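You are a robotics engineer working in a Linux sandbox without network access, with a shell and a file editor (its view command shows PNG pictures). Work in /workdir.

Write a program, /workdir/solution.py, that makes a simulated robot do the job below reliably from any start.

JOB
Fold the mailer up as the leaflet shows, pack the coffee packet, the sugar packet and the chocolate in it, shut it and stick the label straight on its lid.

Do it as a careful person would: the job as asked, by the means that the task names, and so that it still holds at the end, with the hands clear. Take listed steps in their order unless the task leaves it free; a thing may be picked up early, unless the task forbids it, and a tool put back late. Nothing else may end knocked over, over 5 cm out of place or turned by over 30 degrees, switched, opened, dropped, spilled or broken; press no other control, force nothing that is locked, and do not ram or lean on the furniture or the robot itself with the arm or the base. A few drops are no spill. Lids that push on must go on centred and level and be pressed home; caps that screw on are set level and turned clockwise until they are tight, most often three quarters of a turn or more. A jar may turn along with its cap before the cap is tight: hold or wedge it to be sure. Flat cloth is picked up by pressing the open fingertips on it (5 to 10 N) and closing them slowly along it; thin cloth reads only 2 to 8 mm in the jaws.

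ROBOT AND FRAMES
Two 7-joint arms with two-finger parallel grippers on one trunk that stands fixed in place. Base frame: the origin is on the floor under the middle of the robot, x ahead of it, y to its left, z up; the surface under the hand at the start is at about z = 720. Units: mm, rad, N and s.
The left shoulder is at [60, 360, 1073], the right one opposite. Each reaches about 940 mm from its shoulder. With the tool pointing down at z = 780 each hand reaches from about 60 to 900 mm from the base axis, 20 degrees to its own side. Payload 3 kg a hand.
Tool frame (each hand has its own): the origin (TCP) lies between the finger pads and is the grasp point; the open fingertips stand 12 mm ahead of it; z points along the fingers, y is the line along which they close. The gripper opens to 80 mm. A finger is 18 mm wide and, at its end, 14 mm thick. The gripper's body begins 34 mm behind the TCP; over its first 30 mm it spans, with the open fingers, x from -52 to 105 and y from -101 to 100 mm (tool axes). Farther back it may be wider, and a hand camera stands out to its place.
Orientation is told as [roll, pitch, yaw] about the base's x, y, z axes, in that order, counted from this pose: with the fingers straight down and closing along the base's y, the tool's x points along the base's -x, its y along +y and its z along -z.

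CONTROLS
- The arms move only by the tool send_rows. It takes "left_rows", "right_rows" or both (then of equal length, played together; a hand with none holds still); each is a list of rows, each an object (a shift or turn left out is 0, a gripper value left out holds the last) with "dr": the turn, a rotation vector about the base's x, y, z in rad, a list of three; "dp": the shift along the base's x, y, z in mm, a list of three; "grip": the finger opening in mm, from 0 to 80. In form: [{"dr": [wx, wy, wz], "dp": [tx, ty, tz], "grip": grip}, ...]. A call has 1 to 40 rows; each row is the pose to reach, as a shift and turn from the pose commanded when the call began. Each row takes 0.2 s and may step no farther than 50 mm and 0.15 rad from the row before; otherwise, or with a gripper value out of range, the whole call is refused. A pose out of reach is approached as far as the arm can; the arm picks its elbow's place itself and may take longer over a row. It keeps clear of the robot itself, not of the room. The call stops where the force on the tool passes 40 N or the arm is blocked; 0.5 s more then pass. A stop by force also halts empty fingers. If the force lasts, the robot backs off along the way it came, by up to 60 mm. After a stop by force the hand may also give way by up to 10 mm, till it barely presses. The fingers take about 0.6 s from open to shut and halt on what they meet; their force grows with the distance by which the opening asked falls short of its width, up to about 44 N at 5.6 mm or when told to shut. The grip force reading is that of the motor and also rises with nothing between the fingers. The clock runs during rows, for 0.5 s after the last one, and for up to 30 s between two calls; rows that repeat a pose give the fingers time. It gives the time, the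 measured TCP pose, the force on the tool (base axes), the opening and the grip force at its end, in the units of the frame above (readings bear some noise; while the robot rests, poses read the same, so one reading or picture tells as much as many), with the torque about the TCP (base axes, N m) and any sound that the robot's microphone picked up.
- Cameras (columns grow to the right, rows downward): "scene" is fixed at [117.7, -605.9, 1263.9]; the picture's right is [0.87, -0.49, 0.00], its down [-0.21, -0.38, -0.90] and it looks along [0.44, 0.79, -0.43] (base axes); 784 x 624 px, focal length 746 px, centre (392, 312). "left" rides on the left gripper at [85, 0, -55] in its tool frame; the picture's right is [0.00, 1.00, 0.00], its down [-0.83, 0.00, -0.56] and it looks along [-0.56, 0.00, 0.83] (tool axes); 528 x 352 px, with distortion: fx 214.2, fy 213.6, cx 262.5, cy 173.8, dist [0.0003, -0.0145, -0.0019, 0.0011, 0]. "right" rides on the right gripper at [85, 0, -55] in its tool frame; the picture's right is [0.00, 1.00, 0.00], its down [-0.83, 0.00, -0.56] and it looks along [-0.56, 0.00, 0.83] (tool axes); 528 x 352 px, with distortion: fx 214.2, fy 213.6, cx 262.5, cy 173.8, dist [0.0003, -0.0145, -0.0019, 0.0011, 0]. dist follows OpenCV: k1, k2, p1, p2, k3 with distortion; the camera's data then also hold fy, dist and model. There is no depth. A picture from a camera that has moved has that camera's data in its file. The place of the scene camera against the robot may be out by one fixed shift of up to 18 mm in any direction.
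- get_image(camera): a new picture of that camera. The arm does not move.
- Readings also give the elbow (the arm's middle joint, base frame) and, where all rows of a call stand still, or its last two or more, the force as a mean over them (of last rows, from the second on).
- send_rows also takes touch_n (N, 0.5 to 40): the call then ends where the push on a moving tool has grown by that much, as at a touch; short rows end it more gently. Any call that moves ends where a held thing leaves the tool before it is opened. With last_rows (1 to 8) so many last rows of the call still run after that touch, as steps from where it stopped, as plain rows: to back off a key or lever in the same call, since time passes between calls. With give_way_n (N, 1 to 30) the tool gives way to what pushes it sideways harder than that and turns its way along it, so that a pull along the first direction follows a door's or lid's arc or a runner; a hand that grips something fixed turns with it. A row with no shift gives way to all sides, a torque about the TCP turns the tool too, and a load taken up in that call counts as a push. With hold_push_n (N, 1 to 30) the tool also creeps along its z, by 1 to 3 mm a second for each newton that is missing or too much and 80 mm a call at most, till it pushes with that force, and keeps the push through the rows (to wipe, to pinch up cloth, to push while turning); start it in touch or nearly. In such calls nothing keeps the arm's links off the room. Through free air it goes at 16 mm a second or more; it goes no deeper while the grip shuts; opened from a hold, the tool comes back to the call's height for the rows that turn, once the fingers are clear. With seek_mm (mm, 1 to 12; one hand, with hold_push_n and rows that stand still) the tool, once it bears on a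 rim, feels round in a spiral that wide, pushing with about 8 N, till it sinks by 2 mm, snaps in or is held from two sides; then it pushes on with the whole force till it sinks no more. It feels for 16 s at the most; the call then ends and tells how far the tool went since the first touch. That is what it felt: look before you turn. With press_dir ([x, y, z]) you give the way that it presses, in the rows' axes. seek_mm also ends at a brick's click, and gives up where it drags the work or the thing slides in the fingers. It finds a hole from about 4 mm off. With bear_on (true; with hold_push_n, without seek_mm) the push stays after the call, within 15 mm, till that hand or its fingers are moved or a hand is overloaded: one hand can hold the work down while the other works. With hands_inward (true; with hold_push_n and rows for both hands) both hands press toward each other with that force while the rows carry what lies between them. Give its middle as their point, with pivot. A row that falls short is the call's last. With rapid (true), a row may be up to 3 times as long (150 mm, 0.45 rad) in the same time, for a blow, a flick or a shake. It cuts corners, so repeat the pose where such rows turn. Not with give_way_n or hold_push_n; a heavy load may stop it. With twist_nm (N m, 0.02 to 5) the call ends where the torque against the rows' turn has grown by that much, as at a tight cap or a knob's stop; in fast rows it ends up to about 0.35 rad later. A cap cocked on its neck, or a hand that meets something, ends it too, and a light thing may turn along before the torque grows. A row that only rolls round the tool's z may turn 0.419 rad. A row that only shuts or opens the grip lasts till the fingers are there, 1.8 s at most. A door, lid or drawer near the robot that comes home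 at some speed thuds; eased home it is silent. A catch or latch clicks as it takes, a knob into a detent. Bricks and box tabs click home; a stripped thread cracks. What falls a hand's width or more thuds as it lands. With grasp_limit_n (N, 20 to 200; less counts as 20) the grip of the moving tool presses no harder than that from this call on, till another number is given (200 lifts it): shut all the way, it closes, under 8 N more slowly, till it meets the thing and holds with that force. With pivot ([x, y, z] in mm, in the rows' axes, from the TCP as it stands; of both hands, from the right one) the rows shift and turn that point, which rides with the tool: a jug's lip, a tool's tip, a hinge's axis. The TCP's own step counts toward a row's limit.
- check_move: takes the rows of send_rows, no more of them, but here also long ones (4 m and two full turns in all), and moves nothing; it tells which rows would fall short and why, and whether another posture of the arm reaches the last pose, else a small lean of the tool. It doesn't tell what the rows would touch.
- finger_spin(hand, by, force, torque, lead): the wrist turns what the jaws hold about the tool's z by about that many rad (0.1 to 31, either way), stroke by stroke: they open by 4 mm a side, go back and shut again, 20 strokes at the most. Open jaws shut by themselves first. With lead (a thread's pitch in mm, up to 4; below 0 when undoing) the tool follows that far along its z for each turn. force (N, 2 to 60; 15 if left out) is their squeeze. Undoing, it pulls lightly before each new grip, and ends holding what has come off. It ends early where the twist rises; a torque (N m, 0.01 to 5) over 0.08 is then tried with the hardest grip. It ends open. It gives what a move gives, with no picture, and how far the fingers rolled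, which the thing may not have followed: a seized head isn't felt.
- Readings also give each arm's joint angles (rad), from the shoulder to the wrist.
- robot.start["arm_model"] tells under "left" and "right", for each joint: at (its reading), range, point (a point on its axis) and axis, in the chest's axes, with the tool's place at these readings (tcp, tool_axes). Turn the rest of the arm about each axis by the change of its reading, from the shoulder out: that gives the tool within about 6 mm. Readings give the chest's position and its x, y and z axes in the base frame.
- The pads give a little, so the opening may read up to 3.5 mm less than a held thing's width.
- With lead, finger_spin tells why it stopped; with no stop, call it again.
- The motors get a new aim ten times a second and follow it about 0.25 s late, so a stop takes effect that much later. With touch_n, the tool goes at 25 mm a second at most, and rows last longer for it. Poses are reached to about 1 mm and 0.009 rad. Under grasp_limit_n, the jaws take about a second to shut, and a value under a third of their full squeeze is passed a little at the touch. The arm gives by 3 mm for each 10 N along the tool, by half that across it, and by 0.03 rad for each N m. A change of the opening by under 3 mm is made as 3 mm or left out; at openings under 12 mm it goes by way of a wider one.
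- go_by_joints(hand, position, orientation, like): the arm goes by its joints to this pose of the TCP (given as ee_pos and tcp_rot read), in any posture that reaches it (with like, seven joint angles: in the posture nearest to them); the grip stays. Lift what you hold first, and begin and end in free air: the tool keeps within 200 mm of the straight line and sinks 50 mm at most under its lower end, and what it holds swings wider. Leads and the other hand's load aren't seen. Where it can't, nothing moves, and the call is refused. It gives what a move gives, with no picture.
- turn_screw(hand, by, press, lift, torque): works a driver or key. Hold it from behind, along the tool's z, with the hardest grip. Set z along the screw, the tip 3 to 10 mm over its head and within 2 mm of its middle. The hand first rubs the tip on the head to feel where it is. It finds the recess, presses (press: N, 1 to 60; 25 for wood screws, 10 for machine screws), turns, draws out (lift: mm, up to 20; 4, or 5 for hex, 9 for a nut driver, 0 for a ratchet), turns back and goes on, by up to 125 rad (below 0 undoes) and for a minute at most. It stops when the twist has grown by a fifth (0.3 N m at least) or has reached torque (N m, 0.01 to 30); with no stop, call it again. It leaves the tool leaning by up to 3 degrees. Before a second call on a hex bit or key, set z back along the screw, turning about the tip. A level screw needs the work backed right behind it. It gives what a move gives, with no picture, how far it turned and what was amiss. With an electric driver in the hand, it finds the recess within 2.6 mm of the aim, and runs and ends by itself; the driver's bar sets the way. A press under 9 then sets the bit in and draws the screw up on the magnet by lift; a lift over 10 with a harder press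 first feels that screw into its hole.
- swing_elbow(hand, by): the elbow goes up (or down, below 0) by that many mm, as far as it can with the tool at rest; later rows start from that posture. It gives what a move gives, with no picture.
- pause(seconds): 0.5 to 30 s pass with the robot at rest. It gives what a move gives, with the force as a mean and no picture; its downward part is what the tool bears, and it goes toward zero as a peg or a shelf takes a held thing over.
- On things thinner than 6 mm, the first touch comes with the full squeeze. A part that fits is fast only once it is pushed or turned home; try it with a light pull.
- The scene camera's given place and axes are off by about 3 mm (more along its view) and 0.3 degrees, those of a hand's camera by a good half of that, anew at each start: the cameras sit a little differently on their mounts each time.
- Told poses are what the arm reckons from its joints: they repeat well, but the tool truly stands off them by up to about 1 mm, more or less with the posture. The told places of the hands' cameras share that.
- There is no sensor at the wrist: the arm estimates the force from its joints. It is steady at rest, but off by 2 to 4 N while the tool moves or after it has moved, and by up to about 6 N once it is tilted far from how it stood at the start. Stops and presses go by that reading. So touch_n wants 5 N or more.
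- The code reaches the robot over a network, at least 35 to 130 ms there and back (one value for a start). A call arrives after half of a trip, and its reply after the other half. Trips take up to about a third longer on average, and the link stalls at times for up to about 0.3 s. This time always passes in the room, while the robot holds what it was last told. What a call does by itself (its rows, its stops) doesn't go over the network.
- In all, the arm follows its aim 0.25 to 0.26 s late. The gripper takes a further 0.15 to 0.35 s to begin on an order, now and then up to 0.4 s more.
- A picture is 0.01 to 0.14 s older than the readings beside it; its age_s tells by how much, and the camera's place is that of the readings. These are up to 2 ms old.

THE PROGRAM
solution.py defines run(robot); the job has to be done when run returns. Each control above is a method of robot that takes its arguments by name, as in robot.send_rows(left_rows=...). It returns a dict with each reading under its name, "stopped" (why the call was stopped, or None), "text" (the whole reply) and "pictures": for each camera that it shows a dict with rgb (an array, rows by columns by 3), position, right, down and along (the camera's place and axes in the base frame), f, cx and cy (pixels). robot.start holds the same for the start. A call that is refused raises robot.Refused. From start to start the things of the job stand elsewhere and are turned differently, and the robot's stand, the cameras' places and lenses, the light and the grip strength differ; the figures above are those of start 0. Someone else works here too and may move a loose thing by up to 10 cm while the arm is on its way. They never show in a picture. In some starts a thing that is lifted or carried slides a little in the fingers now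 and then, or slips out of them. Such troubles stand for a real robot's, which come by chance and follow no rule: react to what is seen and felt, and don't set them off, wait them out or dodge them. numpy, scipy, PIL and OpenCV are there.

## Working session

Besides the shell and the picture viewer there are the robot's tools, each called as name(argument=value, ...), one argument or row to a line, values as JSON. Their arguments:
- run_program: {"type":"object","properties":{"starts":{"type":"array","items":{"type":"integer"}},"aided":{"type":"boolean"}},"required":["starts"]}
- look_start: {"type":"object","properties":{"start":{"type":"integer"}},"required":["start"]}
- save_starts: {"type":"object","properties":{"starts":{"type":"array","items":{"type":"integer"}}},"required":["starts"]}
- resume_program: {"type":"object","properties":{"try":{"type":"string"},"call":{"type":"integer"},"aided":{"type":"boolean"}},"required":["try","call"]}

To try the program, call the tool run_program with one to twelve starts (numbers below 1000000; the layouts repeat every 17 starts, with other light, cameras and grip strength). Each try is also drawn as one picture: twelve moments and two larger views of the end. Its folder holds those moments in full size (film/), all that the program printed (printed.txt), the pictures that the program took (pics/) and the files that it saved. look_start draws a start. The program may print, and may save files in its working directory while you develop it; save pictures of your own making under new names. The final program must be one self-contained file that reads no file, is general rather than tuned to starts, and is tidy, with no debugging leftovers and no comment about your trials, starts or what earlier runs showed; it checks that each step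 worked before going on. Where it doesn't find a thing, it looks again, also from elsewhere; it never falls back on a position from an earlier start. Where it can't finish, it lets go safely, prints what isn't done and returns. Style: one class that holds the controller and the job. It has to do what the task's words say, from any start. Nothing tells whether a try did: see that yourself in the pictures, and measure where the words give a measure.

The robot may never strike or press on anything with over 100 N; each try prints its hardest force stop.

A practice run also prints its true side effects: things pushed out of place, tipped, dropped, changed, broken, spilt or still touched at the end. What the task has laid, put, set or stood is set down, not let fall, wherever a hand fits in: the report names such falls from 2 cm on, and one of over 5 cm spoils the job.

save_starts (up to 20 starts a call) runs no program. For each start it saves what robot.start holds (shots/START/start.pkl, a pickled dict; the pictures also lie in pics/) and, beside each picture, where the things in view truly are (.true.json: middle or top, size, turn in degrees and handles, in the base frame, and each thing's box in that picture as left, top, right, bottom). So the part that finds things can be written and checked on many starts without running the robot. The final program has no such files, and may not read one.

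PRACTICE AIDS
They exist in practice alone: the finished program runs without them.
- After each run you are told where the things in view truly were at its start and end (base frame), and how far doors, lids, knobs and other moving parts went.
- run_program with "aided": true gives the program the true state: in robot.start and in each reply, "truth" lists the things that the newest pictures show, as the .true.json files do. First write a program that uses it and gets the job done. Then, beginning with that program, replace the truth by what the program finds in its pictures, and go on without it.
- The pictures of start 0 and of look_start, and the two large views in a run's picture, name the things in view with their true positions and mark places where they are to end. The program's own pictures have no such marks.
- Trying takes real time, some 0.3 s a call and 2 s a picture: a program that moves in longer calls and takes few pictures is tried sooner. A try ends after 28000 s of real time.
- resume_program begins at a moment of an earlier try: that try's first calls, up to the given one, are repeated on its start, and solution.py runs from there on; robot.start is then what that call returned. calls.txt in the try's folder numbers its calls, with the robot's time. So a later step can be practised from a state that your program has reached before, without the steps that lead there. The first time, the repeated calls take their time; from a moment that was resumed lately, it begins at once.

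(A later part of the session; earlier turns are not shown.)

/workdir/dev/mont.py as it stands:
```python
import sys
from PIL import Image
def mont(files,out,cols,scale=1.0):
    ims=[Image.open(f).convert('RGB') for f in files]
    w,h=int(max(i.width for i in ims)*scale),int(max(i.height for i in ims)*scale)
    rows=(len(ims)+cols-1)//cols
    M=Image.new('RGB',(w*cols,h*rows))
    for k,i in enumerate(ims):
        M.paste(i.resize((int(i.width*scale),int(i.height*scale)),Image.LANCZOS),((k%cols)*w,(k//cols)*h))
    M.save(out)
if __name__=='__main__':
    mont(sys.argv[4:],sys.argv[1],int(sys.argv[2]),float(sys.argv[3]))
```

```bash
cd /workdir; cat > dev/cam.py <<'E'
import numpy as np, cv2, json, pickle
from PIL import Image
def load(path):
    p=json.load(open(path.replace('.png','.json')))
    p={k:(np.array(v,float) if isinstance(v,list) else v) for k,v in p.items()}
    p['rgb']=np.array(Image.open(path).convert('RGB'))
    return p
def proj(p,P):
    P=np.atleast_2d(P)-p['position']
    x=P@p['right'];y=P@p['down'];z=P@p['along']
    x=x/z;y=y/z
    if 'dist' in p:
        k1,k2,p1,p2,k3=p['dist'];r2=x*x+y*y
        g=1+k1*r2+k2*r2*r2+k3*r2**3
        x,y=x*g+2*p1*x*y+p2*(r2+2*x*x),y*g+p1*(r2+2*y*y)+2*p2*x*y
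    return np.c_[p['f']*x+p['cx'],p.get('fy',p['f'])*y+p['cy']]
def ray(p,uv):
    uv=np.atleast_2d(np.array(uv,float))
    K=np.array([[p['f'],0,p['cx']],[0,p.get('fy',p['f']),p['cy']],[0,0,1]])
    n=cv2.undistortPoints(uv.reshape(-1,1,2),K,np.array(p.get('dist',np.zeros(5)),float)).reshape(-1,2)
    return n[:,:1]*p['right']+n[:,1:]*p['down']+p['along']
def onz(p,uv,z):
    d=ray(p,uv);t=(z-p['position'][2])/d[:,2]
    return p['position']+d*t[:,None]
def ortho(p,c,ex,ey,ur,vr,res):
    u=np.arange(ur[0],ur[1],res);v=np.arange(vr[1],vr[0],-res)
    U,V=np.meshgrid(u,v)
    P=np.array(c)+U.reshape(-1,1)*np.array(ex)+V.reshape(-1,1)*np.array(ey)
    q=proj(p,P).astype(np.float32).reshape(len(v),len(u),2)
    bad=((P-p['position'])@p['along']<0.5*np.linalg.norm(P-p['position'],axis=1)).reshape(len(v),len(u))
    q[bad]=-1
    return cv2.remap(p['rgb'],q[...,0],q[...,1],cv2.INTER_CUBIC)
def truth(s):
    T={}
    for c in ('scene','left','right'):
        for t in json.load(open(f'/workdir/shots/{s}/pics/000_{c}.true.json'))['things']: T[t['name']]=t
    return T
def start(s): return pickle.load(open(f'/workdir/shots/{s}/start.pkl','rb'))
E
python3 - <<'E'
import sys; sys.path.insert(0,'dev')
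from cam import *
p=load('shots/0/pics/000_scene.png')
print(onz(p,[(513,291),(668,415),(135,293),(315,600),(460,232)],720))
# all part data in mailer frame
parts={}
for s in range(17):
    T=truth(s); m=T['mailer']; a=np.radians(m['yaw']); c=np.array(m['centre'])
    R=np.array([[np.cos(a),np.sin(a),0],[-np.sin(a),np.cos(a),0],[0,0,1]])
    for n,t in T.items():
        if n.startswith('mailer ') and 'pivot' in t:
            parts.setdefault(n,[]).append(np.r_[R@(np.array(t['centre'])-c),R@(np.array(t['pivot'])-c),R@np.array(t['axis']),R@(np.array(t['handles'][0])-c) if 'handles' in t else [0,0,0],t['shut_open']])
        elif n=='mailer inside': parts.setdefault(n,[]).append(np.r_[R@(np.array(t['top'])-c)])
np.set_printoptions(suppress=True,linewidth=200,precision=1)
for n,v in sorted(parts.items()): print(n,len(v),np.mean(v,0))
E
```

```text
[[ 898.30337777  353.26060432  720.        ]
 [ 831.60440054  -64.30786387  720.        ]
 [ 305.70878197  672.64047235  720.        ]
 [ 302.95367408 -124.62963985  720.        ]
 [ 990.18282263  660.62246929  720.        ]]
mailer back wall 12 [ -0.2 105.8   0.   -0.1  69.1   0.    1.    0.    0.    0.    0.    0.   90.    0. ]
mailer front wall 5 [  -0.3 -105.2    0.    -0.1  -68.9    0.    -1.    -0.     0.     0.     0.     0.    90.     0. ]
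mailer inside 17 [0. 4. 2.]
mailer left back ear 9 [-136.   104.5    0.  -104.8  106.4    0.     0.     1.     0.  -161.6  100.4    0.    90.     0. ]
mailer left front ear 2 [-137.2 -104.2    0.  -105.4 -106.     0.     0.     1.     0.  -162.3  -99.6    0.    90.     0. ]
mailer left inner wall 13 [-224.1    0.2    0.  -188.1    0.3    0.     0.     1.     0.  -252.4    0.2    0.    90.     0. ]
mailer left lid wing 3 [-124.5  210.6    0.   -96.7  207.7    0.     0.     1.     0.  -152.9  224.5    0.    90.     0. ]
mailer left outer wall 10 [-145.     0.2    0.  -108.5    0.2    0.     0.     1.     0.     0.     0.     0.    90.     0. ]
mailer left wall top 11 [-184.9    0.2    0.  -181.3    0.2    0.     0.     1.     0.     0.     0.     0.    90.     0. ]
mailer lid 12 [ -0.3 209.4   0.   -0.3 142.    0.    1.    0.    0.    0.    0.    0.   90.    0. ]
mailer right back ear 16 [136.3 104.3   0.  104.7 106.3   0.    0.   -1.    0.  161.9 100.2   0.   90.    0. ]
mailer right front ear 6 [ 136.1 -104.3    0.   104.8 -106.3    0.    -0.    -1.     0.   161.9 -100.3    0.    90.     0. ]
mailer right inner wall 8 [224.1   0.1   0.  188.1   0.2   0.    0.   -1.    0.  252.3   0.3   0.   90.    0. ]
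mailer right lid wing 15 [124.5 210.5   0.   96.7 207.9   0.    0.   -1.    0.  152.8 224.8   0.   90.    0. ]
mailer right outer wall 12 [145.    0.    0.  108.2   0.1   0.    0.   -1.    0.    0.    0.    0.   90.    0. ]
mailer right wall top 11 [184.8   0.2   0.  181.2   0.2   0.    0.   -1.    0.    0.    0.    0.   90.    0. ]
mailer tuck flap 6 [  0.2 309.8   0.   -0.1 276.6   0.    1.   -0.    0.    0.2 334.8   0.   90.    0. ]
```

```bash
cd /workdir; cat > dev/base.py <<'E'
import numpy as np, cv2, pickle
from scipy.spatial.transform import Rotation as Rot
R0 = np.diag([-1.0, 1.0, -1.0])
np.set_printoptions(suppress=True, linewidth=200, precision=1)
def unit(v):
    v = np.asarray(v, float); return v / np.linalg.norm(v)
def rpy(r): return Rot.from_euler('xyz', r).as_matrix() @ R0
def axes(z, x):
    z = unit(z); x = np.asarray(x, float); x = unit(x - z * (x @ z))
    return np.c_[x, np.cross(z, x), z]
class Dev:
    def __init__(s, robot):
        s.r = robot; s.last = robot.start; s.cmd = {}
        for h in ('left', 'right'): s.cmd[h] = s.pose(h)
    def pose(s, h):
        return np.array(s.last[h + '_ee_pos'], float), rpy(s.last[h + '_tcp_rot'])
    def send(s, paths, **kw):
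        # paths: hand -> list of (p,R,grip)
        n = max(len(v) for v in paths.values())
        for i in range(0, n, 40):
            a = {}
            for h, path in paths.items():
                path = list(path) + [path[-1]] * (n - len(path))
                p0, r0 = s.cmd[h]; rows = []
                for p, R, g in path[i:i + 40]:
                    row = {'dp': [float(v) for v in p - p0], 'dr': [float(v) for v in Rot.from_matrix(R @ r0.T).as_rotvec()]}
                    if g is not None: row['grip'] = float(g)
                    rows.append(row)
                a[h + '_rows'] = rows
            s.last = s.r.send_rows(**a, **kw)
            for h, path in paths.items():
                path = list(path) + [path[-1]] * (n - len(path))
                s.cmd[h] = path[i:i + 40][-1][:2]
                p, R = s.pose(h)
                if s.last['stopped'] or np.linalg.norm(p - s.cmd[h][0]) > 10: s.cmd[h] = (p, R)
            if s.last['stopped']:
                print('STOP', s.last['stopped']); break
        return s.last
    def line(s, a, b, g=None, step=45, turn=0.14):
        rv = Rot.from_matrix(b[1] @ a[1].T).as_rotvec(); d = np.asarray(b[0], float) - a[0]
        n = max(1, int(np.ceil(max(np.linalg.norm(d) / step, np.linalg.norm(rv) / turn))))
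        return [(a[0] + d * k / n, Rot.from_rotvec(rv * k / n).as_matrix() @ a[1], g) for k in range(1, n + 1)]
    def go(s, h, p, R=None, g=None, step=45, turn=0.14, **kw):
        R = s.cmd[h][1] if R is None else R
        return s.send({h: s.line(s.cmd[h], (np.array(p, float), R), g, step, turn)}, **kw)
    def pic(s, c):
        r = s.r.get_image(camera=c); s.lastpic = r
        return r['pictures'][c] if 'pictures' in r else r
    def camgo(s, h, campos, along, right):
        along = unit(along); right = unit(np.array(right) - along * (along @ np.array(right))); down = np.cross(along, right)
        C = np.c_[right, down, along]; T = np.array([[0, 1, 0], [-.8263, 0, -.5633], [-.5633, 0, .8263]]).T
        R = Rot.from_matrix(C @ T.T).as_matrix()
        return s.go(h, np.array(campos) - R @ np.array([85, 0, -55.]), R)
E
cat > dev/e1.py <<'E'
def run(robot):
    d = Dev(robot)
    print(robot.start.keys())
    print([a for a in dir(robot) if not a.startswith('_')])
    A=np.array([898,353,720.]);B=np.array([832,-64,720.]); ex=unit(B-A); back=np.array([-ex[1],ex[0],0])
    up=unit(back*0.55+np.array([0,0,0.83])); n=np.cross(ex,up)
    print(n)
    d.go('left',[400,480,1054])
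    for u,v,dist in [(210,150,330),(110,230,180),(310,230,180),(110,140,180),(310,140,180),(300,80,220)]:
        c=A+ex*u+up*v
        r=d.camgo('right',c+n*dist,-n,-ex)
        print(r['text']); print(r.keys(), r.get('pictures',{}).keys())
        d.pic('right')
        print(d.lastpic.keys(), d.lastpic['text'])
    d.go('right',[500,0,1050],R0)
    for c in [(460,110),(400,220),(520,0),(600,220),(380,30),(600,-200)]:
        d.camgo('right',[c[0],c[1],960],[0.2,0,-1],[0,1,0]); d.pic('right')
    d.pic('scene')
E
cat dev/base.py dev/e1.py > solution.py
```

```text
(no output)
```

run_program(
  starts=[0],
  aided=true,
)

```text
start 0: the program ran to its end; ended at 25 s after 27 calls; force stops 0; side effects: none; picture: runs/002_start0/film.png
truly, at the start (base frame, mm): mailer middle [459.0, 109.0, 721.0], turned -54.0 degrees; coffee packet middle [476.0, 484.0, 738.0], turned -85.0 degrees; mailer inside top [462.0, 111.0, 723.0], turned -54.0 degrees; sugar packet middle [564.0, 487.0, 737.0], turned -90.0 degrees; chocolate middle [652.0, 490.0, 736.0], turned -86.0 degrees; label middle [600.0, -202.0, 795.0], turned -71.0 degrees; mailer front wall middle [373.0, 48.0, 721.0], turned to 0.0 degrees (shut 90.0, open 0.0); mailer left back ear middle [464.0, 281.0, 721.0], turned to 0.0 degrees (shut 90.0, open 0.0); mailer left lid wing middle [557.0, 333.0, 721.0], turned to 0.0 degrees (shut 90.0, open 0.0); mailer right front ear middle [454.0, -62.0, 721.0], turned to -0.0 degrees (shut 90.0, open 0.0); order board middle [571.0, 487.0, 735.0], turned -88.0 degrees; mailer left inner wall middle [328.0, 291.0, 721.0], turned to 0.0 degrees (shut 90.0, open 0.0); mailer right outer wall middle [543.0, -9.0, 721.0], turned to 0.0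 degrees (shut 90.0, open 0.0); mailer left wall top middle [351.0, 259.0, 721.0], turned to 0.0 degrees (shut 90.0, open 0.0); mailer left outer wall middle [374.0, 227.0, 721.0], turned to 0.0 degrees (shut 90.0, open 0.0); mailer left front ear middle [294.0, 159.0, 721.0], turned to -0.0 degrees (shut 90.0, open 0.0)
truly, at the end (base frame, mm): mailer middle [459.0, 109.0, 721.0], turned -54.0 degrees; coffee packet middle [476.0, 484.0, 738.0], turned -85.0 degrees; mailer inside top [462.0, 111.0, 723.0], turned -54.0 degrees; sugar packet middle [564.0, 487.0, 737.0], turned -90.0 degrees; chocolate middle [652.0, 490.0, 736.0], turned -86.0 degrees; label middle [600.0, -202.0, 795.0], turned -71.0 degrees; label feeder middle [625.0, -193.0, 757.0], turned -71.0 degrees; mailer right inner wall middle [590.0, -73.0, 721.0], turned to 0.0 degrees (shut 90.0, open 0.0); mailer right wall top middle [567.0, -41.0, 721.0], turned to 0.0 degrees (shut 90.0, open 0.0); mailer right outer wall middle [543.0, -9.0, 721.0], turned to 0.0 degrees (shut 90.0, open 0.0); mailer right front ear middle [454.0, -62.0, 721.0], turned to -0.0 degrees (shut 90.0, open 0.0); mailer right back ear middle [623.0, 59.0, 721.0], turned to 0.0 degrees (shut 90.0, open 0.0); mailer right lid wing middle [702.0, 131.0, 721.0], turned to 0.0 degrees (shut 90.0, open 0.0); order board middle [571.0, 487.0, 735.0], turned -88.0 degrees; mailer left inner wall middle [328.0, 291.0, 721.0], turned to 0.0 degrees (shut 90.0, open 0.0); mailer left back ear middle [464.0, 281.0, 721.0], turned to 0.0 degrees (shut 90.0, open 0.0)
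truly, parts that move: mailer front wall turns from 90 (shut) to 0 (open) degrees: 0 at the start, 0 to 0 on the way, 0 at the end; mailer left back ear turns from 90 (shut) to 0 (open) degrees: 0 at the start, 0 to 0 on the way, 0 at the end; mailer left lid wing turns from 90 (shut) to 0 (open) degrees: 0 at the start, 0 to 0 on the way, 0 at the end; mailer right front ear turns from 90 (shut) to 0 (open) degrees: -0 at the start, -0 to -0 on the way, -0 at the end; mailer left inner wall turns from 90 (shut) to 0 (open) degrees: 0 at the start, 0 to 0 on the way, 0 at the end; mailer right outer wall turns from 90 (shut) to 0 (open) degrees: 0 at the start, 0 to 0 on the way, 0 at the end; mailer left wall top turns from 90 (shut) to 0 (open) degrees: 0 at the start, 0 to 0 on the way, 0 at the end; mailer left outer wall turns from 90 (shut) to 0 (open) degrees: 0 at the start, 0 to 0 on the way, 0 at the end
p_rot: [0.0, -0.35, -0.139]
right_contact_force: [-1.1, -3.7, -1.4]
right_wrist_torque: [0.47, 0.02, 0.01]
right_gripper_width: 80.0
right_gripper_force: 0.0
right_joint angles: [0.686, 1.18, -0.047, 0.447, -0.218, 1.276, 0.852]
right_elbow: [313.0, -157.9, 1117.0]
right hand out of reach, approached as far as the arm can: row 1 (row 1: the arm is stretched; short by 20.0 mm and 0.0 rad)
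right joints allow a turn about the tool's z of: [1.222, -4.538]
chest position: [0.1, 0.1, 1072.9]
chest axes: [[1.0, 0.0, 0.0], [0.0, 1.0, 0.0], [0.0, 0.0, 1.0]]
dict_keys(['stopped', 'text', 'time', 'left_ee_pos', 'left_tcp_rot', 'left_contact_force', 'left_wrist_torque', 'left_gripper_width', 'left_gripper_force', 'left_joint angles', 'left_elbow', 'right_ee_pos', 'right_tcp_rot', 'right_contact_force', 'right_wrist_torque', 'right_gripper_width', 'right_gripper_force', 'right_joint angles', 'right_elbow', 'right hand out of reach, approached as far as the arm can', "right joints allow a turn about the tool's z of", 'chest position', 'chest axes', 'truth', 'pictures']) dict_keys([])
dict_keys(['stopped', 'text', 'taken', 'truth', 'pictures']) taken
time: 10.3
left_ee_pos: [399.8, 479.7, 1054.4]
left_tcp_rot: [0.0, -0.002, -0.002]
left_contact_force: [0.3, 0.1, -1.7]
left_wrist_torque: [-0.03, 0.01, 0.04]
left_gripper_width: 80.0
left_gripper_force: 0.1
left_joint angles: [-0.204, -0.574, -0.129, 2.669, -0.08, 1.044, -0.272]
left_elbow: [-43.1, 350.1, 1383.1]
right_ee_pos: [812.3, 62.7, 889.3]
right_tcp_rot: [0.002, -0.388, -0.157]
right_contact_force: [-0.1, -3.1, -1.3]
right_wrist_torque: [0.22, -0.07, 0.17]
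right_gripper_width: 80.0
right_gripper_force: 0.1
right_joint angles: [0.579, 1.288, -0.072, 0.557, -0.216, 1.012, 0.815]
right_elbow: [336.1, -186.0, 1082.0]
right joints allow a turn about the tool's z of: [1.222, -4.538]
chest position: [0.2, 0.0, 1072.9]
chest axes: [[1.0, 0.0, -0.0001], [0.0, 1.0, 0.0001], [0.0001, -0.0001, 1.0]]
dict_keys(['stopped', 'text', 'time', 'left_ee_pos', 'left_tcp_rot', 'left_contact_force', 'left_wrist_torque', 'left_gripper_width', 'left_gripper_force', 'left_joint angles', 'left_elbow', 'right_ee_pos', 'right_tcp_rot', 'right_contact_force', 'right_wrist_torque', 'right_gripper_width', 'right_gripper_force', 'right_joint angles', 'right_elbow', "right joints allow a turn about the tool's z of", 'chest position', 'chest axes', 'truth', 'pictures']) dict_keys([])
dict_keys(['stopped', 'text', 'taken', 'truth', 'pictures']) taken
```

```bash
cd /workdir; ls -R runs/002_start0; cat runs/002_start0/calls.txt; head -40 runs/002_start0/printed.txt; python3 dev/mont.py view/a.png 2 1.5 $(ls runs/002_start0/pics/*right.png | head -7 | tail -6)
```

```text
runs/002_start0:
calls.txt
film
film.png
pics
printed.txt
solution.py

runs/002_start0/film:
00_0s.png
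01_5s.png
02_5s.png
03_10s.png
04_10s.png
05_16s.png
06_16s.png
07_22s.png
08_22s.png
09_25s.png
10_25s.png
11_25s.png

runs/002_start0/pics:
000_left.json
000_left.png
000_right.json
000_right.png
000_scene.json
000_scene.png
003_right.json
003_right.png
006_right.json
006_right.png
008_right.json
008_right.png
010_right.json
010_right.png
012_right.json
012_right.png
014_right.json
014_right.png
018_right.json
018_right.png
021_right.json
021_right.png
023_right.json
023_right.png
025_right.json
025_right.png
028_right.json
028_right.png
030_right.json
030_right.png
031_scene.json
031_scene.png
1 1.2 s send_rows
2 4.3 s send_rows
3 4.5 s get_image
4 5.4 s send_rows
5 5.5 s get_image
6 6.4 s send_rows
7 6.5 s get_image
8 7.4 s send_rows
9 7.6 s get_image
10 8.5 s send_rows
11 8.7 s get_image
12 10.3 s send_rows
13 10.5 s get_image
14 13.2 s send_rows
15 14.8 s send_rows
16 15.0 s get_image
17 16.3 s send_rows
18 16.4 s get_image
19 18.3 s send_rows
20 18.4 s get_image
21 20.2 s send_rows
22 20.3 s get_image
23 22.5 s send_rows
24 22.6 s get_image
25 24.9 s send_rows
26 25.1 s get_image
27 25.2 s get_image
dict_keys(['stopped', 'text', 'time', 'left_ee_pos', 'left_tcp_rot', 'left_contact_force', 'left_wrist_torque', 'left_gripper_width', 'left_gripper_force', 'left_joint angles', 'left_elbow', 'right_ee_pos', 'right_tcp_rot', 'right_contact_force', 'right_wrist_torque', 'right_gripper_width', 'right_gripper_force', 'right_joint angles', 'right_elbow', 'chest position', 'chest axes', 'truth', 'pictures', 'arm_model'])
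['Refused', 'start']
[-0.8  0.1  0.6]
time: 4.3
left_ee_pos: [400.0, 479.6, 1054.1]
left_tcp_rot: [0.0, -0.002, -0.002]
left_contact_force: [1.7, -0.1, -2.3]
left_wrist_torque: [-0.01, 0.14, 0.05]
left_gripper_width: 80.0
left_gripper_force: 0.0
left_joint angles: [-0.204, -0.574, -0.129, 2.669, -0.08, 1.044, -0.272]
left_elbow: [-43.1, 350.1, 1383.1]
right_ee_pos: [733.7, 146.8, 1014.2]
right_tcp_rot: [-0.003, -0.346, -0.141]
right_contact_force: [-0.2, -2.2, -1.1]
right_wrist_torque: [0.22, 0.02, 0.15]
right_gripper_width: 80.0
right_gripper_force: 0.1
right_joint angles: [0.71, 1.164, -0.035, 0.447, -0.234, 1.307, 0.878]
right_elbow: [306.7, -152.1, 1122.0]
right hand out of reach, approached as far as the arm can: row 9 (row 9: the arm is stretched; short by 42.0 mm and 0.052 rad)
right joints allow a turn about the tool's z of: [1.222, -4.538]
chest position: [0.1, 0.1, 1072.9]
chest axes: [[1.0, 0.0, 0.0], [0.0, 1.0, 0.0], [0.0, 0.0, 1.0]]
dict_keys(['stopped', 'text', 'time', 'left_ee_pos', 'left_tcp_rot', 'left_contact_force', 'left_wrist_torque', 'left_gripper_width', 'left_gripper_force', 'left_joint angles', 'left_elbow', 'right_ee_pos', 'right_tcp_rot', 'right_contact_force', 'right_wrist_torque', 'right_gripper_width', 'right_gripper_force', 'right_joint angles', 'right_elbow', 'right hand out of reach, approached as far as the arm can', "right joints allow a turn about the tool's z of", 'chest position', 'chest axes', 'truth', 'pictures']) dict_keys([])
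dict_keys(['stopped', 'text', 'taken', 'truth', 'pictures']) taken
time: 5.4
left_ee_pos: [400.0, 479.6, 1054.1]
left_tcp_rot: [0.0, -0.002, -0.002]
left_contact_force: [1.5, -0.3, -2.4]
left_wrist_torque: [0.01, 0.11, 0.06]
left_gripper_width: 80.0
left_gripper_force: 0.0
left_joint angles: [-0.204, -0.574, -0.129, 2.669, -0.08, 1.044, -0.272]
left_elbow: [-43.1, 350.1, 1383.1]
right_ee_pos: [733.6, 146.7, 1014.3]
right_tcp_rot: [-0.005, -0.346, -0.141]
right_contact_force: [-1.2, -2.7, -0.1]
right_wrist_torque: [0.3, -0.02, 0.22]
right_gripper_width: 80.0
```

View /workdir/view/a.png

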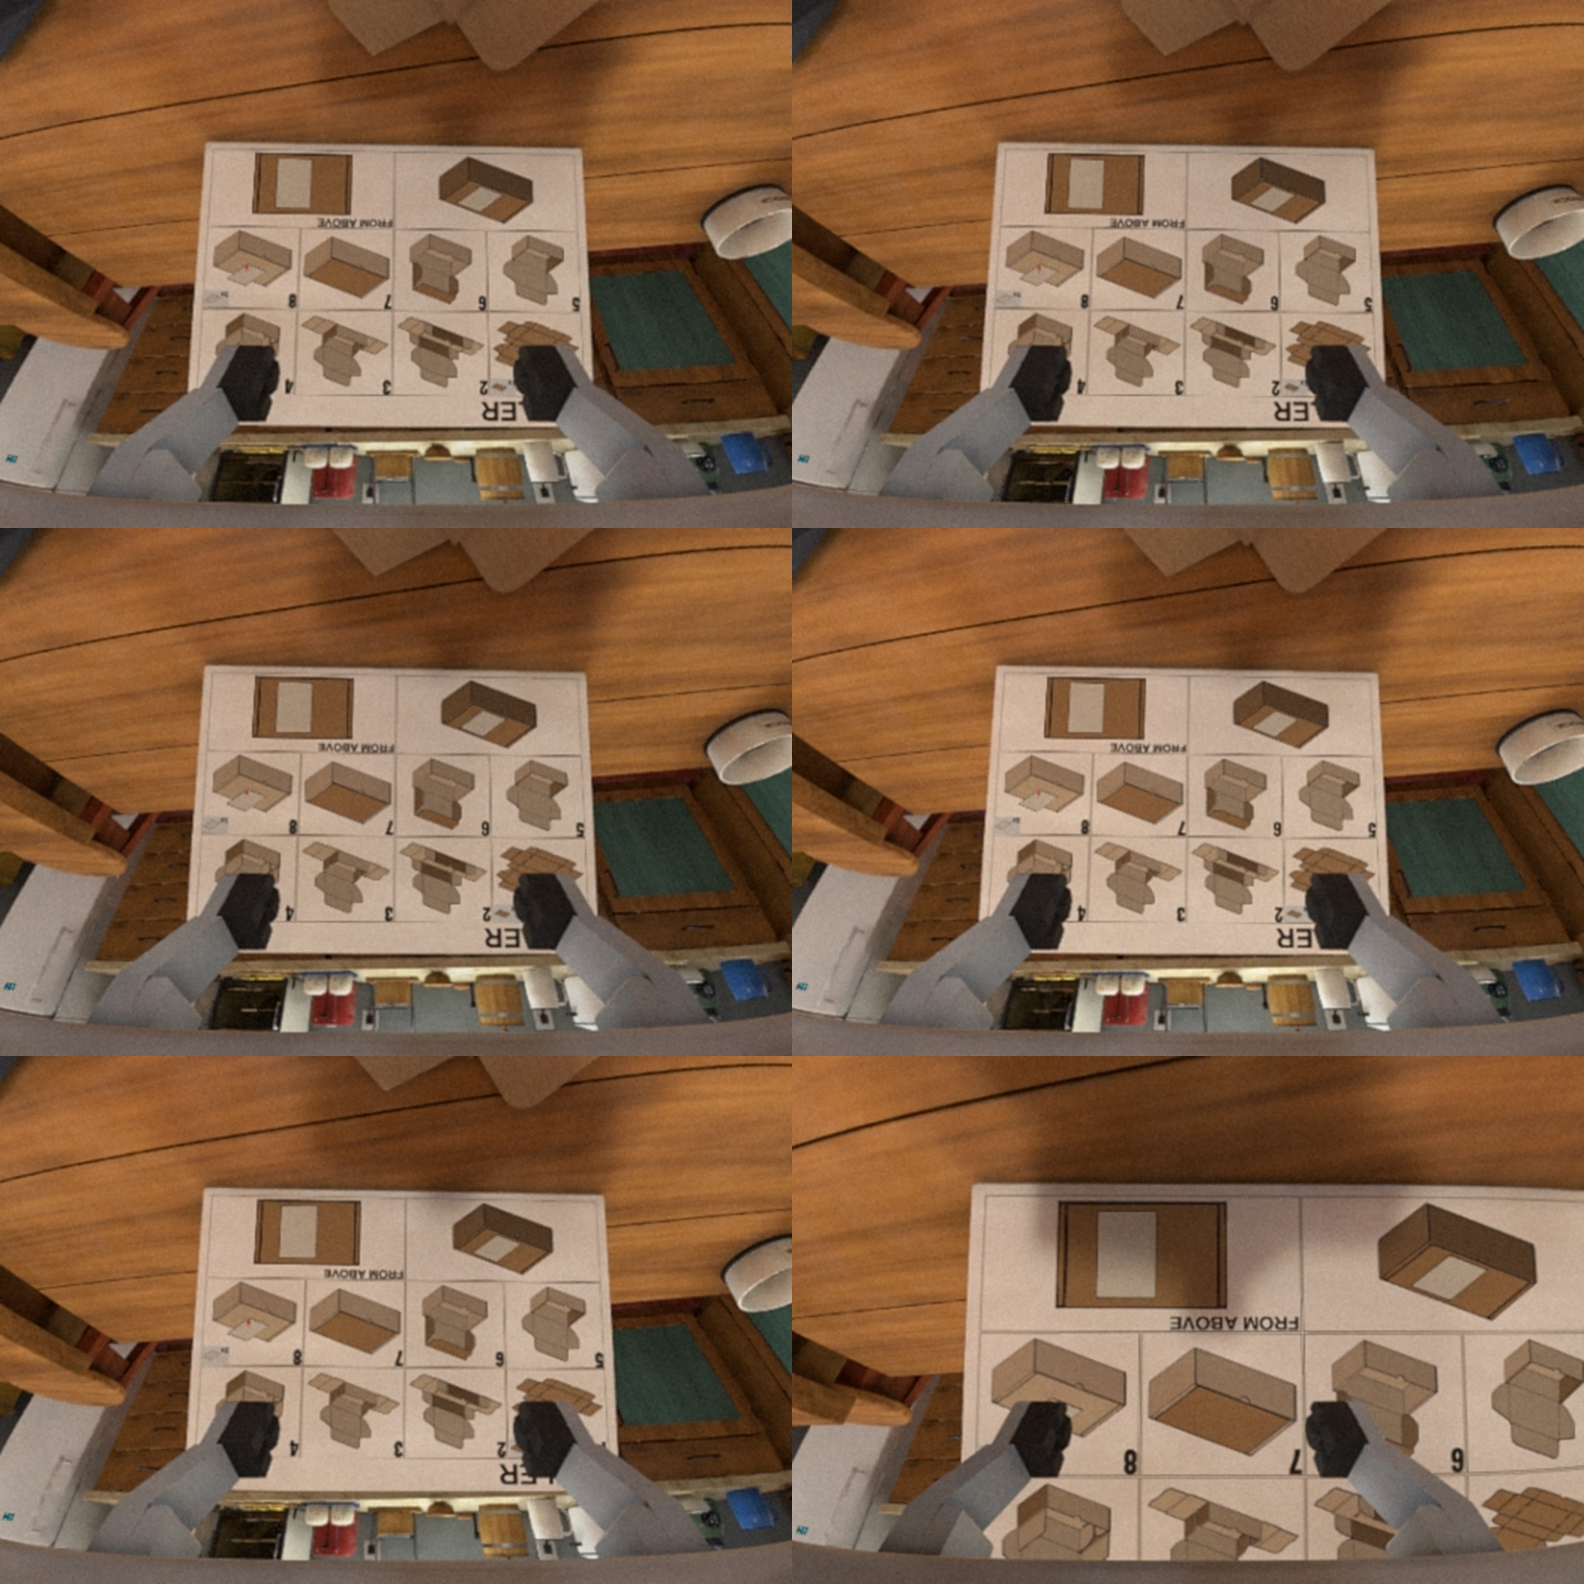

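```bash
cd /workdir; python3 dev/mont.py view/a.png 2 1.5 $(ls runs/002_start0/pics/*right.png | tail -6)
cat > dev/e1.py <<'E'
def run(robot):
    d = Dev(robot)
    A=np.array([898,353,720.]);B=np.array([832,-64,720.]); ex=unit(B-A); back=np.array([-ex[1],ex[0],0])
    up=unit(back*0.55+np.array([0,0,0.83])); n=np.cross(ex,up)
    d.go('right',[400,-300,1054])
    for u,v,dist in [(105,235,170),(210,235,170),(315,235,170),(315,150,170),(210,150,170),(105,150,170),(105,90,200),(315,90,200)]:
        c=A+ex*u+up*v
        al=unit(-n+np.array([0,0,0.35]))
        r=d.camgo('left',c-al*dist,al,-ex)
        print([l for l in r['text'].split('\n') if 'reach' in l])
        d.pic('left')
E
cat dev/base.py dev/e1.py > solution.py
```

```text
(no output)
```

View /workdir/view/a.png

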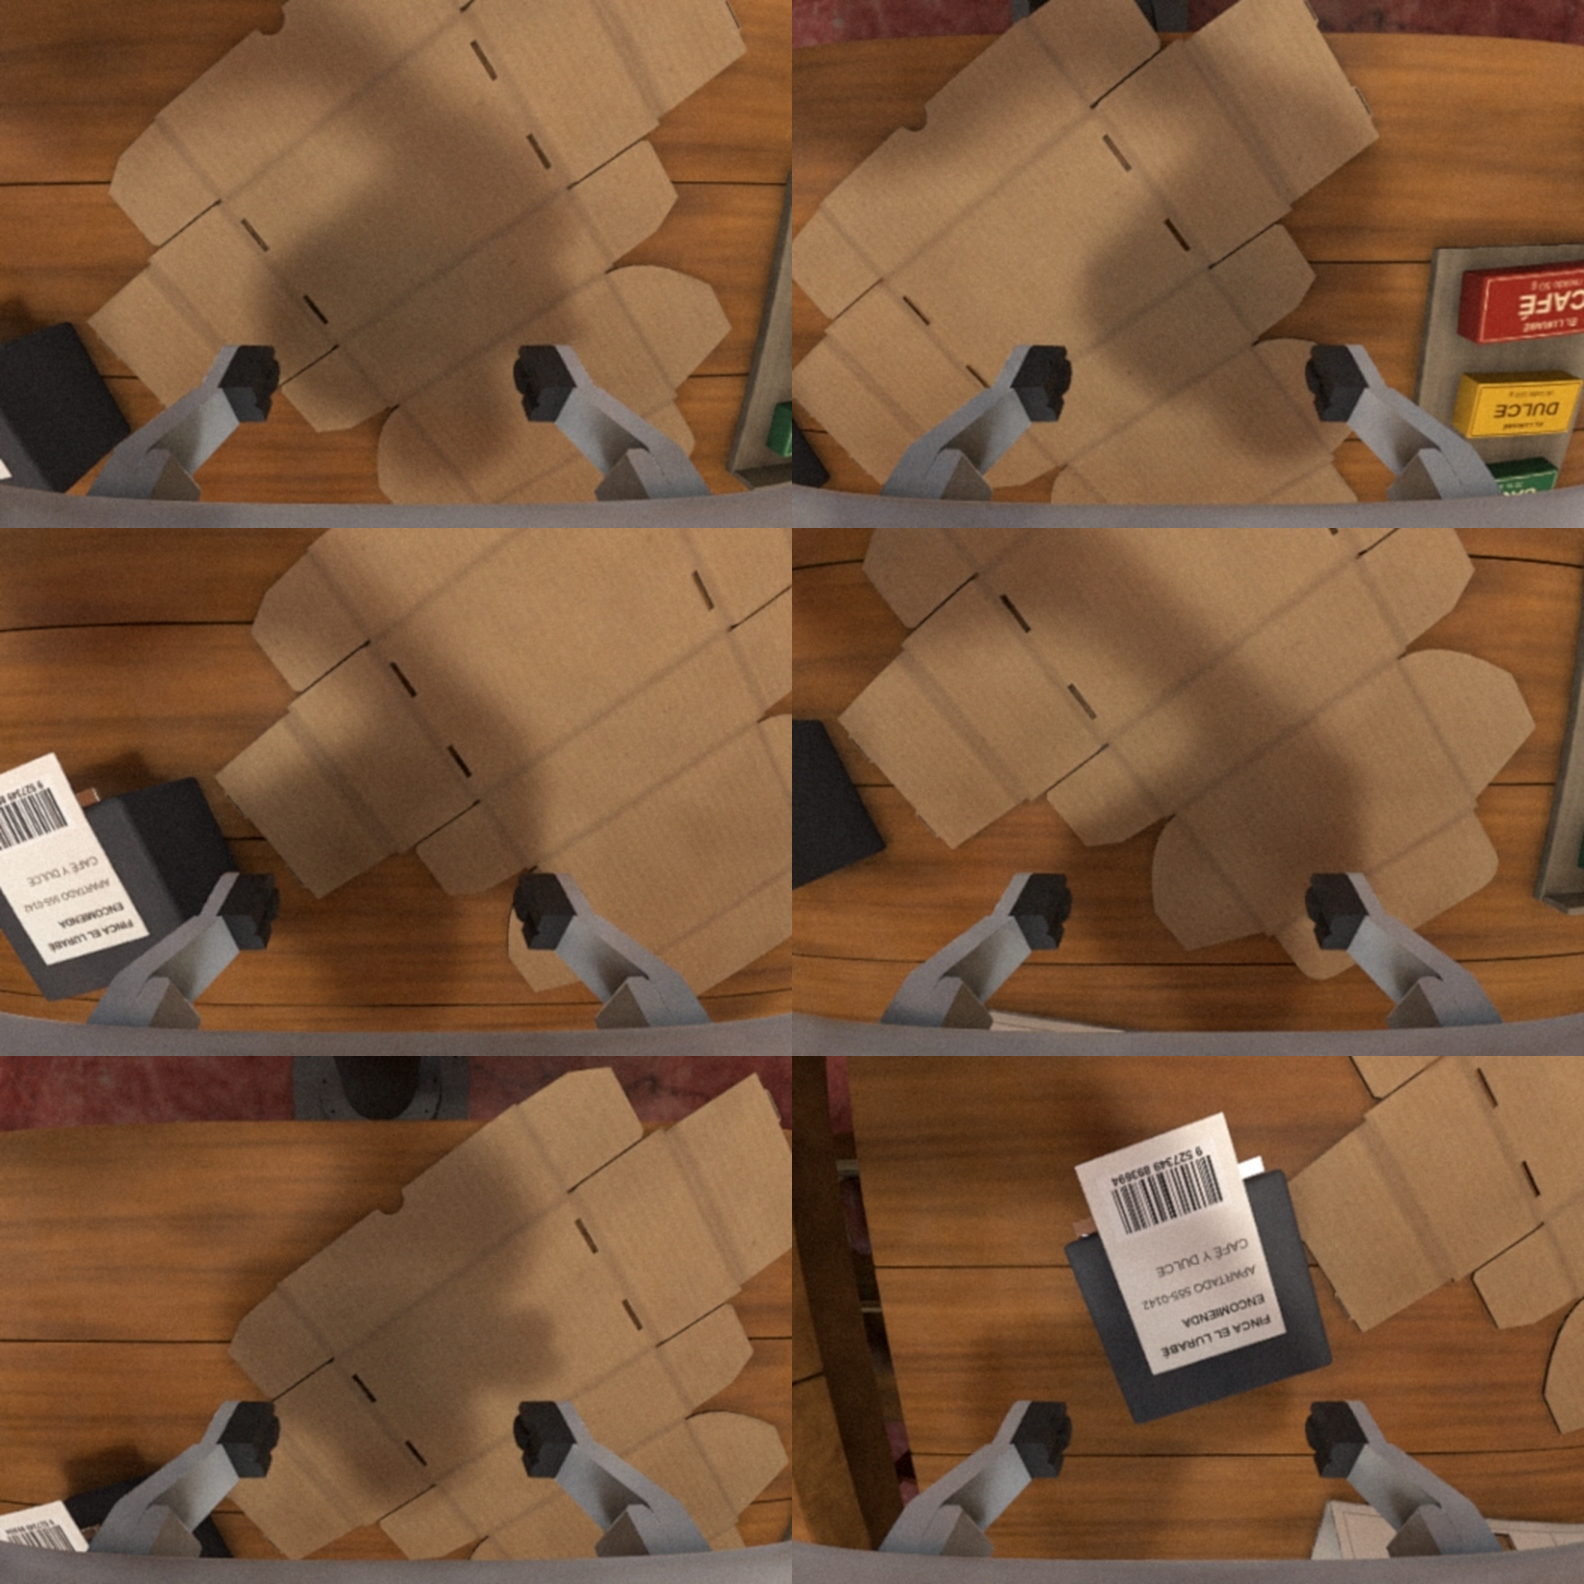

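run_program(
  starts=[0],
)

```text
start 0: the program ran to its end; ended at 20 s after 17 calls; force stops 0; side effects: none; picture: runs/003_start0/film.png
truly, at the start (base frame, mm): mailer middle [459.0, 109.0, 721.0], turned -54.0 degrees; coffee packet middle [476.0, 484.0, 738.0], turned -85.0 degrees; mailer inside top [462.0, 111.0, 723.0], turned -54.0 degrees; sugar packet middle [564.0, 487.0, 737.0], turned -90.0 degrees; chocolate middle [652.0, 490.0, 736.0], turned -86.0 degrees; label middle [600.0, -202.0, 795.0], turned -71.0 degrees; mailer front wall middle [373.0, 48.0, 721.0], turned to 0.0 degrees (shut 90.0, open 0.0); mailer left back ear middle [464.0, 281.0, 721.0], turned to 0.0 degrees (shut 90.0, open 0.0); mailer left lid wing middle [557.0, 333.0, 721.0], turned to 0.0 degrees (shut 90.0, open 0.0); mailer right front ear middle [454.0, -62.0, 721.0], turned to -0.0 degrees (shut 90.0, open 0.0); order board middle [571.0, 487.0, 735.0], turned -88.0 degrees; mailer left inner wall middle [328.0, 291.0, 721.0], turned to 0.0 degrees (shut 90.0, open 0.0); mailer right outer wall middle [543.0, -9.0, 721.0], turned to 0.0 degrees (shut 90.0, open 0.0); mailer left wall top middle [351.0, 259.0, 721.0], turned to 0.0 degrees (shut 90.0, open 0.0); mailer left outer wall middle [374.0, 227.0, 721.0], turned to 0.0 degrees (shut 90.0, open 0.0); mailer left front ear middle [294.0, 159.0, 721.0], turned to -0.0 degrees (shut 90.0, open 0.0)
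truly, at the end (base frame, mm): mailer middle [459.0, 109.0, 721.0], turned -54.0 degrees; coffee packet middle [476.0, 484.0, 738.0], turned -85.0 degrees; mailer inside top [462.0, 111.0, 723.0], turned -54.0 degrees; sugar packet middle [564.0, 487.0, 737.0], turned -90.0 degrees; chocolate middle [652.0, 490.0, 736.0], turned -86.0 degrees; label middle [600.0, -202.0, 795.0], turned -71.0 degrees; mailer leaflet middle [941.0, 115.0, 853.0], turned -99.0 degrees; mailer right lid wing middle [702.0, 131.0, 721.0], turned to 0.0 degrees (shut 90.0, open 0.0); mailer right back ear middle [623.0, 59.0, 721.0], turned to 0.0 degrees (shut 90.0, open 0.0); mailer right inner wall middle [590.0, -73.0, 721.0], turned to 0.0 degrees (shut 90.0, open 0.0); mailer lid middle [629.0, 232.0, 721.0], turned to 0.0 degrees (shut 90.0, open 0.0); mailer right wall top middle [567.0, -41.0, 721.0], turned to 0.0 degrees (shut 90.0, open 0.0); mailer tuck flap middle [710.0, 290.0, 721.0], turned to -0.0 degrees (shut 90.0, open 0.0); mailer right outer wall middle [543.0, -9.0, 721.0], turned to 0.0 degrees (shut 90.0, open 0.0); label feeder middle [625.0, -193.0, 757.0], turned -71.0 degrees; mailer back wall middle [544.0, 171.0, 721.0], turned to -0.0 degrees (shut 90.0, open 0.0)
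truly, parts that move: mailer front wall turns from 90 (shut) to 0 (open) degrees: 0 at the start, 0 to 0 on the way, 0 at the end; mailer left back ear turns from 90 (shut) to 0 (open) degrees: 0 at the start, 0 to 0 on the way, 0 at the end; mailer left lid wing turns from 90 (shut) to 0 (open) degrees: 0 at the start, 0 to 0 on the way, 0 at the end; mailer right front ear turns from 90 (shut) to 0 (open) degrees: -0 at the start, -0 to -0 on the way, -0 at the end; mailer left inner wall turns from 90 (shut) to 0 (open) degrees: 0 at the start, 0 to 0 on the way, 0 at the end; mailer right outer wall turns from 90 (shut) to 0 (open) degrees: 0 at the start, 0 to 0 on the way, 0 at the end; mailer left wall top turns from 90 (shut) to 0 (open) degrees: 0 at the start, 0 to 0 on the way, 0 at the end; mailer left outer wall turns from 90 (shut) to 0 (open) degrees: 0 at the start, 0 to 0 on the way, 0 at the end
[]
[]
[]
[]
[]
[]
[]
[]
```

```bash
cd /workdir; python3 - <<'E'
import sys,glob; sys.path.insert(0,'dev')
from cam import *
fs=sorted(glob.glob('runs/003_start0/pics/*left.png'))[1:]
A=np.array([898,353,720.]);B=np.array([832,-64,720.]); ex=(B-A)/np.linalg.norm(B-A); back=np.array([-ex[1],ex[0],0])
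up=back*0.55+np.array([0,0,0.83]);up/=np.linalg.norm(up)
ims=[]
for f,(u,v) in zip(fs,[(105,235),(210,235),(315,235),(315,150),(210,150),(105,150),(105,90),(315,90)]):
    p=load(f); ims.append(ortho(p,A,ex,up,(u-120,u+120),(v-80,v+60),0.3)[:466,:800])
Image.fromarray(np.vstack([np.hstack([ims[0],ims[2]]),np.hstack([ims[5],ims[3]]),np.hstack([ims[6],ims[7]])])).save('view/a.png')
Image.fromarray(np.vstack([ims[1],ims[4]])).save('view/b.png')
E
```

```text
(no output)
```

View /workdir/view/a.png

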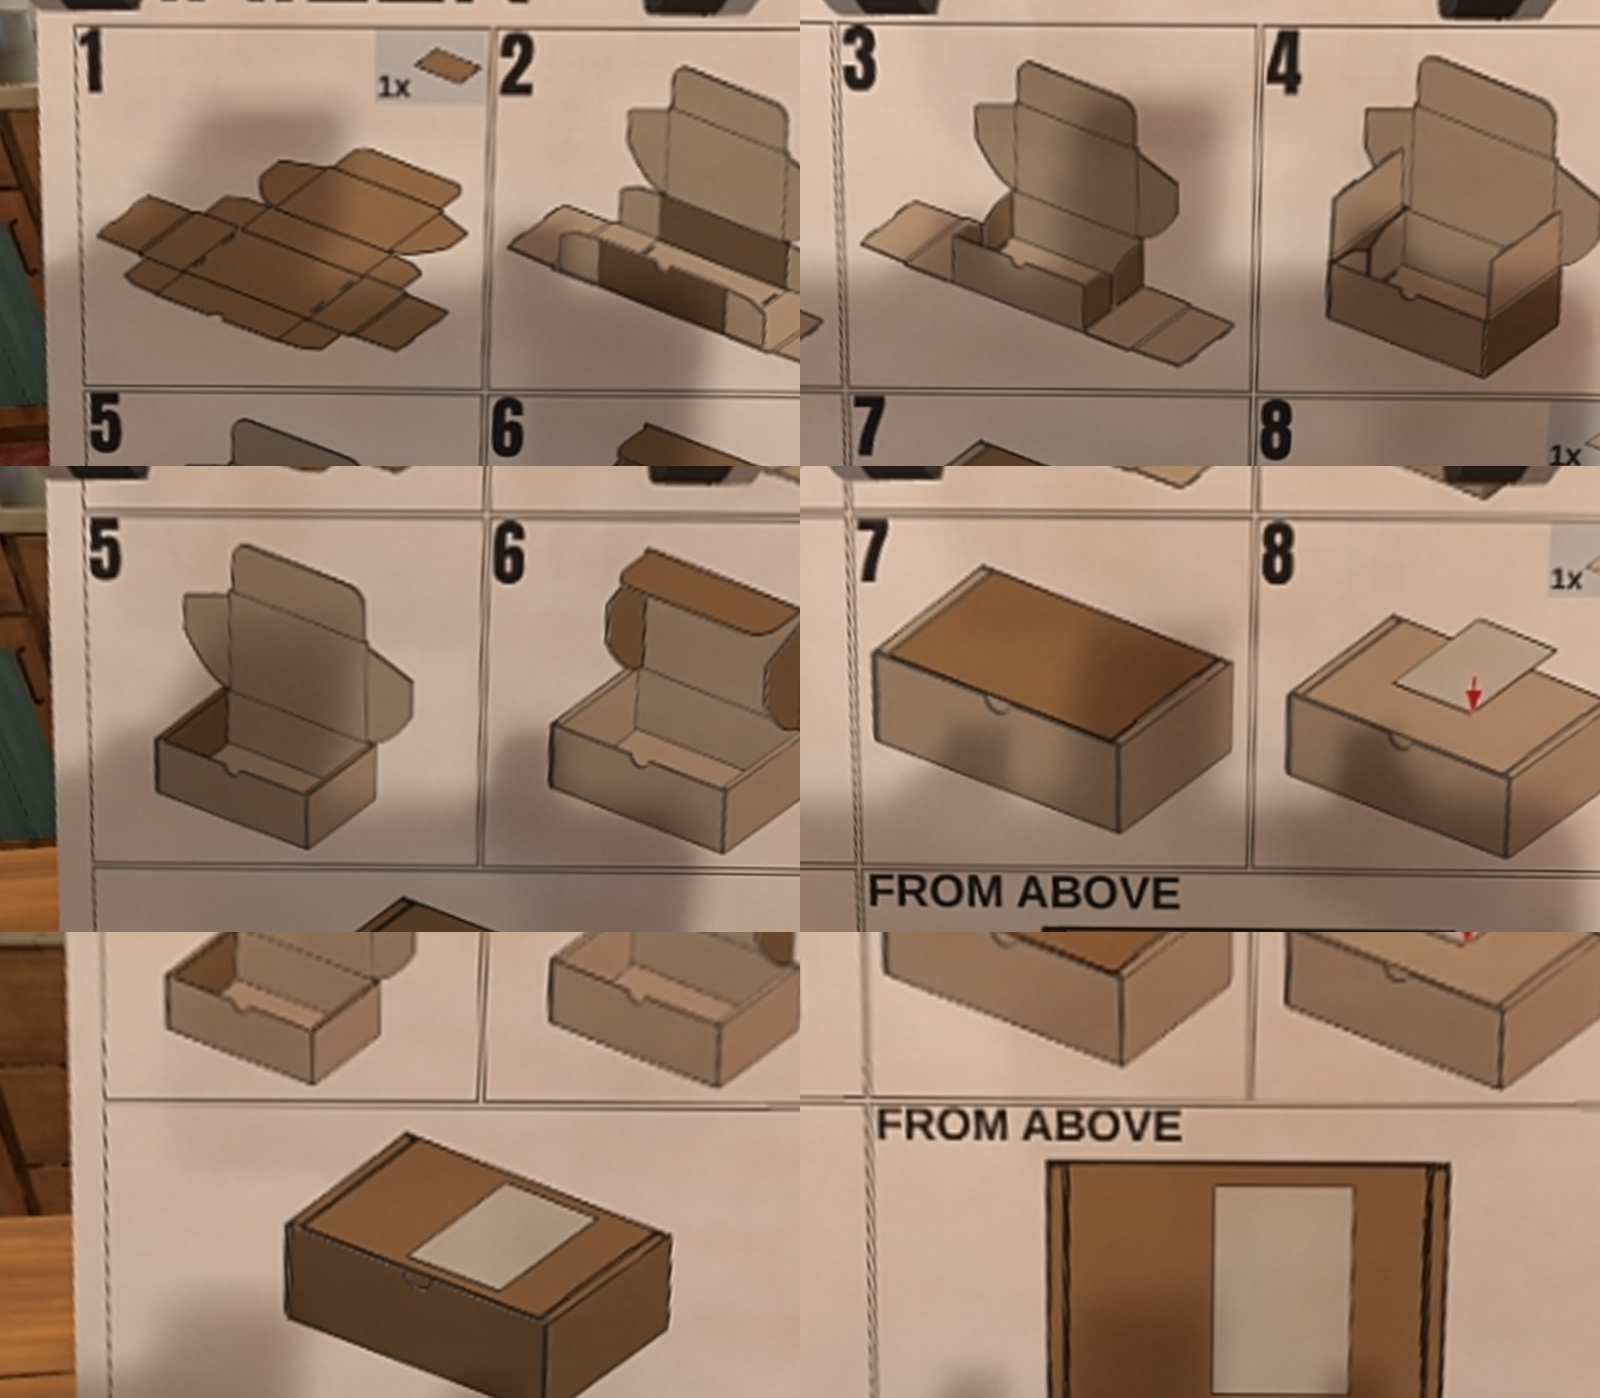

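```bash
cd /workdir; python3 - <<'E'
import sys,glob; sys.path.insert(0,'dev')
from cam import *
fs=sorted(glob.glob('runs/002_start0/pics/*right.png'))[-6:]
a=np.radians(-54.2); ex=np.array([np.cos(a),np.sin(a),0]); ey=np.array([-np.sin(a),np.cos(a),0]); c=np.array([459,109,723.])
ur=(-290,290);vr=(-170,370);res=0.4
best=None
for f in fs:
    p=load(f)
    im=ortho(p,c,ex,ey,ur,vr,res)
    q=dict(p); w=np.zeros((352,528,3),np.float32); yy,xx=np.mgrid[:352,:528]
    w[...]=np.clip(1-np.hypot((xx-264)/300,(yy-120)/190),0.01,1)[...,None]; w[225:]=0;w[:3]=0;w[:,:3]=0;w[:,-3:]=0; q['rgb']=w
    W=ortho(q,c,ex,ey,ur,vr,res)[...,0]
    if best is None: best=W;M=im
    else: m=W>best; M[m]=im[m]; best=np.maximum(best,W)
M=np.clip(M*1.35,0,255).astype(np.uint8)
for u in range(-280,290,20):
    x=int((u-ur[0])/res); 
    for v in range(-160,370,20):
        y=int((vr[1]-v)/res); cv2.circle(M,(x,y),1,(0,0,255),-1)
    cv2.putText(M,str(u),(x-12,12),0,0.4,(255,255,255),1)
for v in range(-160,370,20): cv2.putText(M,str(v),(0,int((vr[1]-v)/res)+4),0,0.4,(255,255,255),1)
Image.fromarray(M).save('view/a.png')
E
```

```text
(no output)
```

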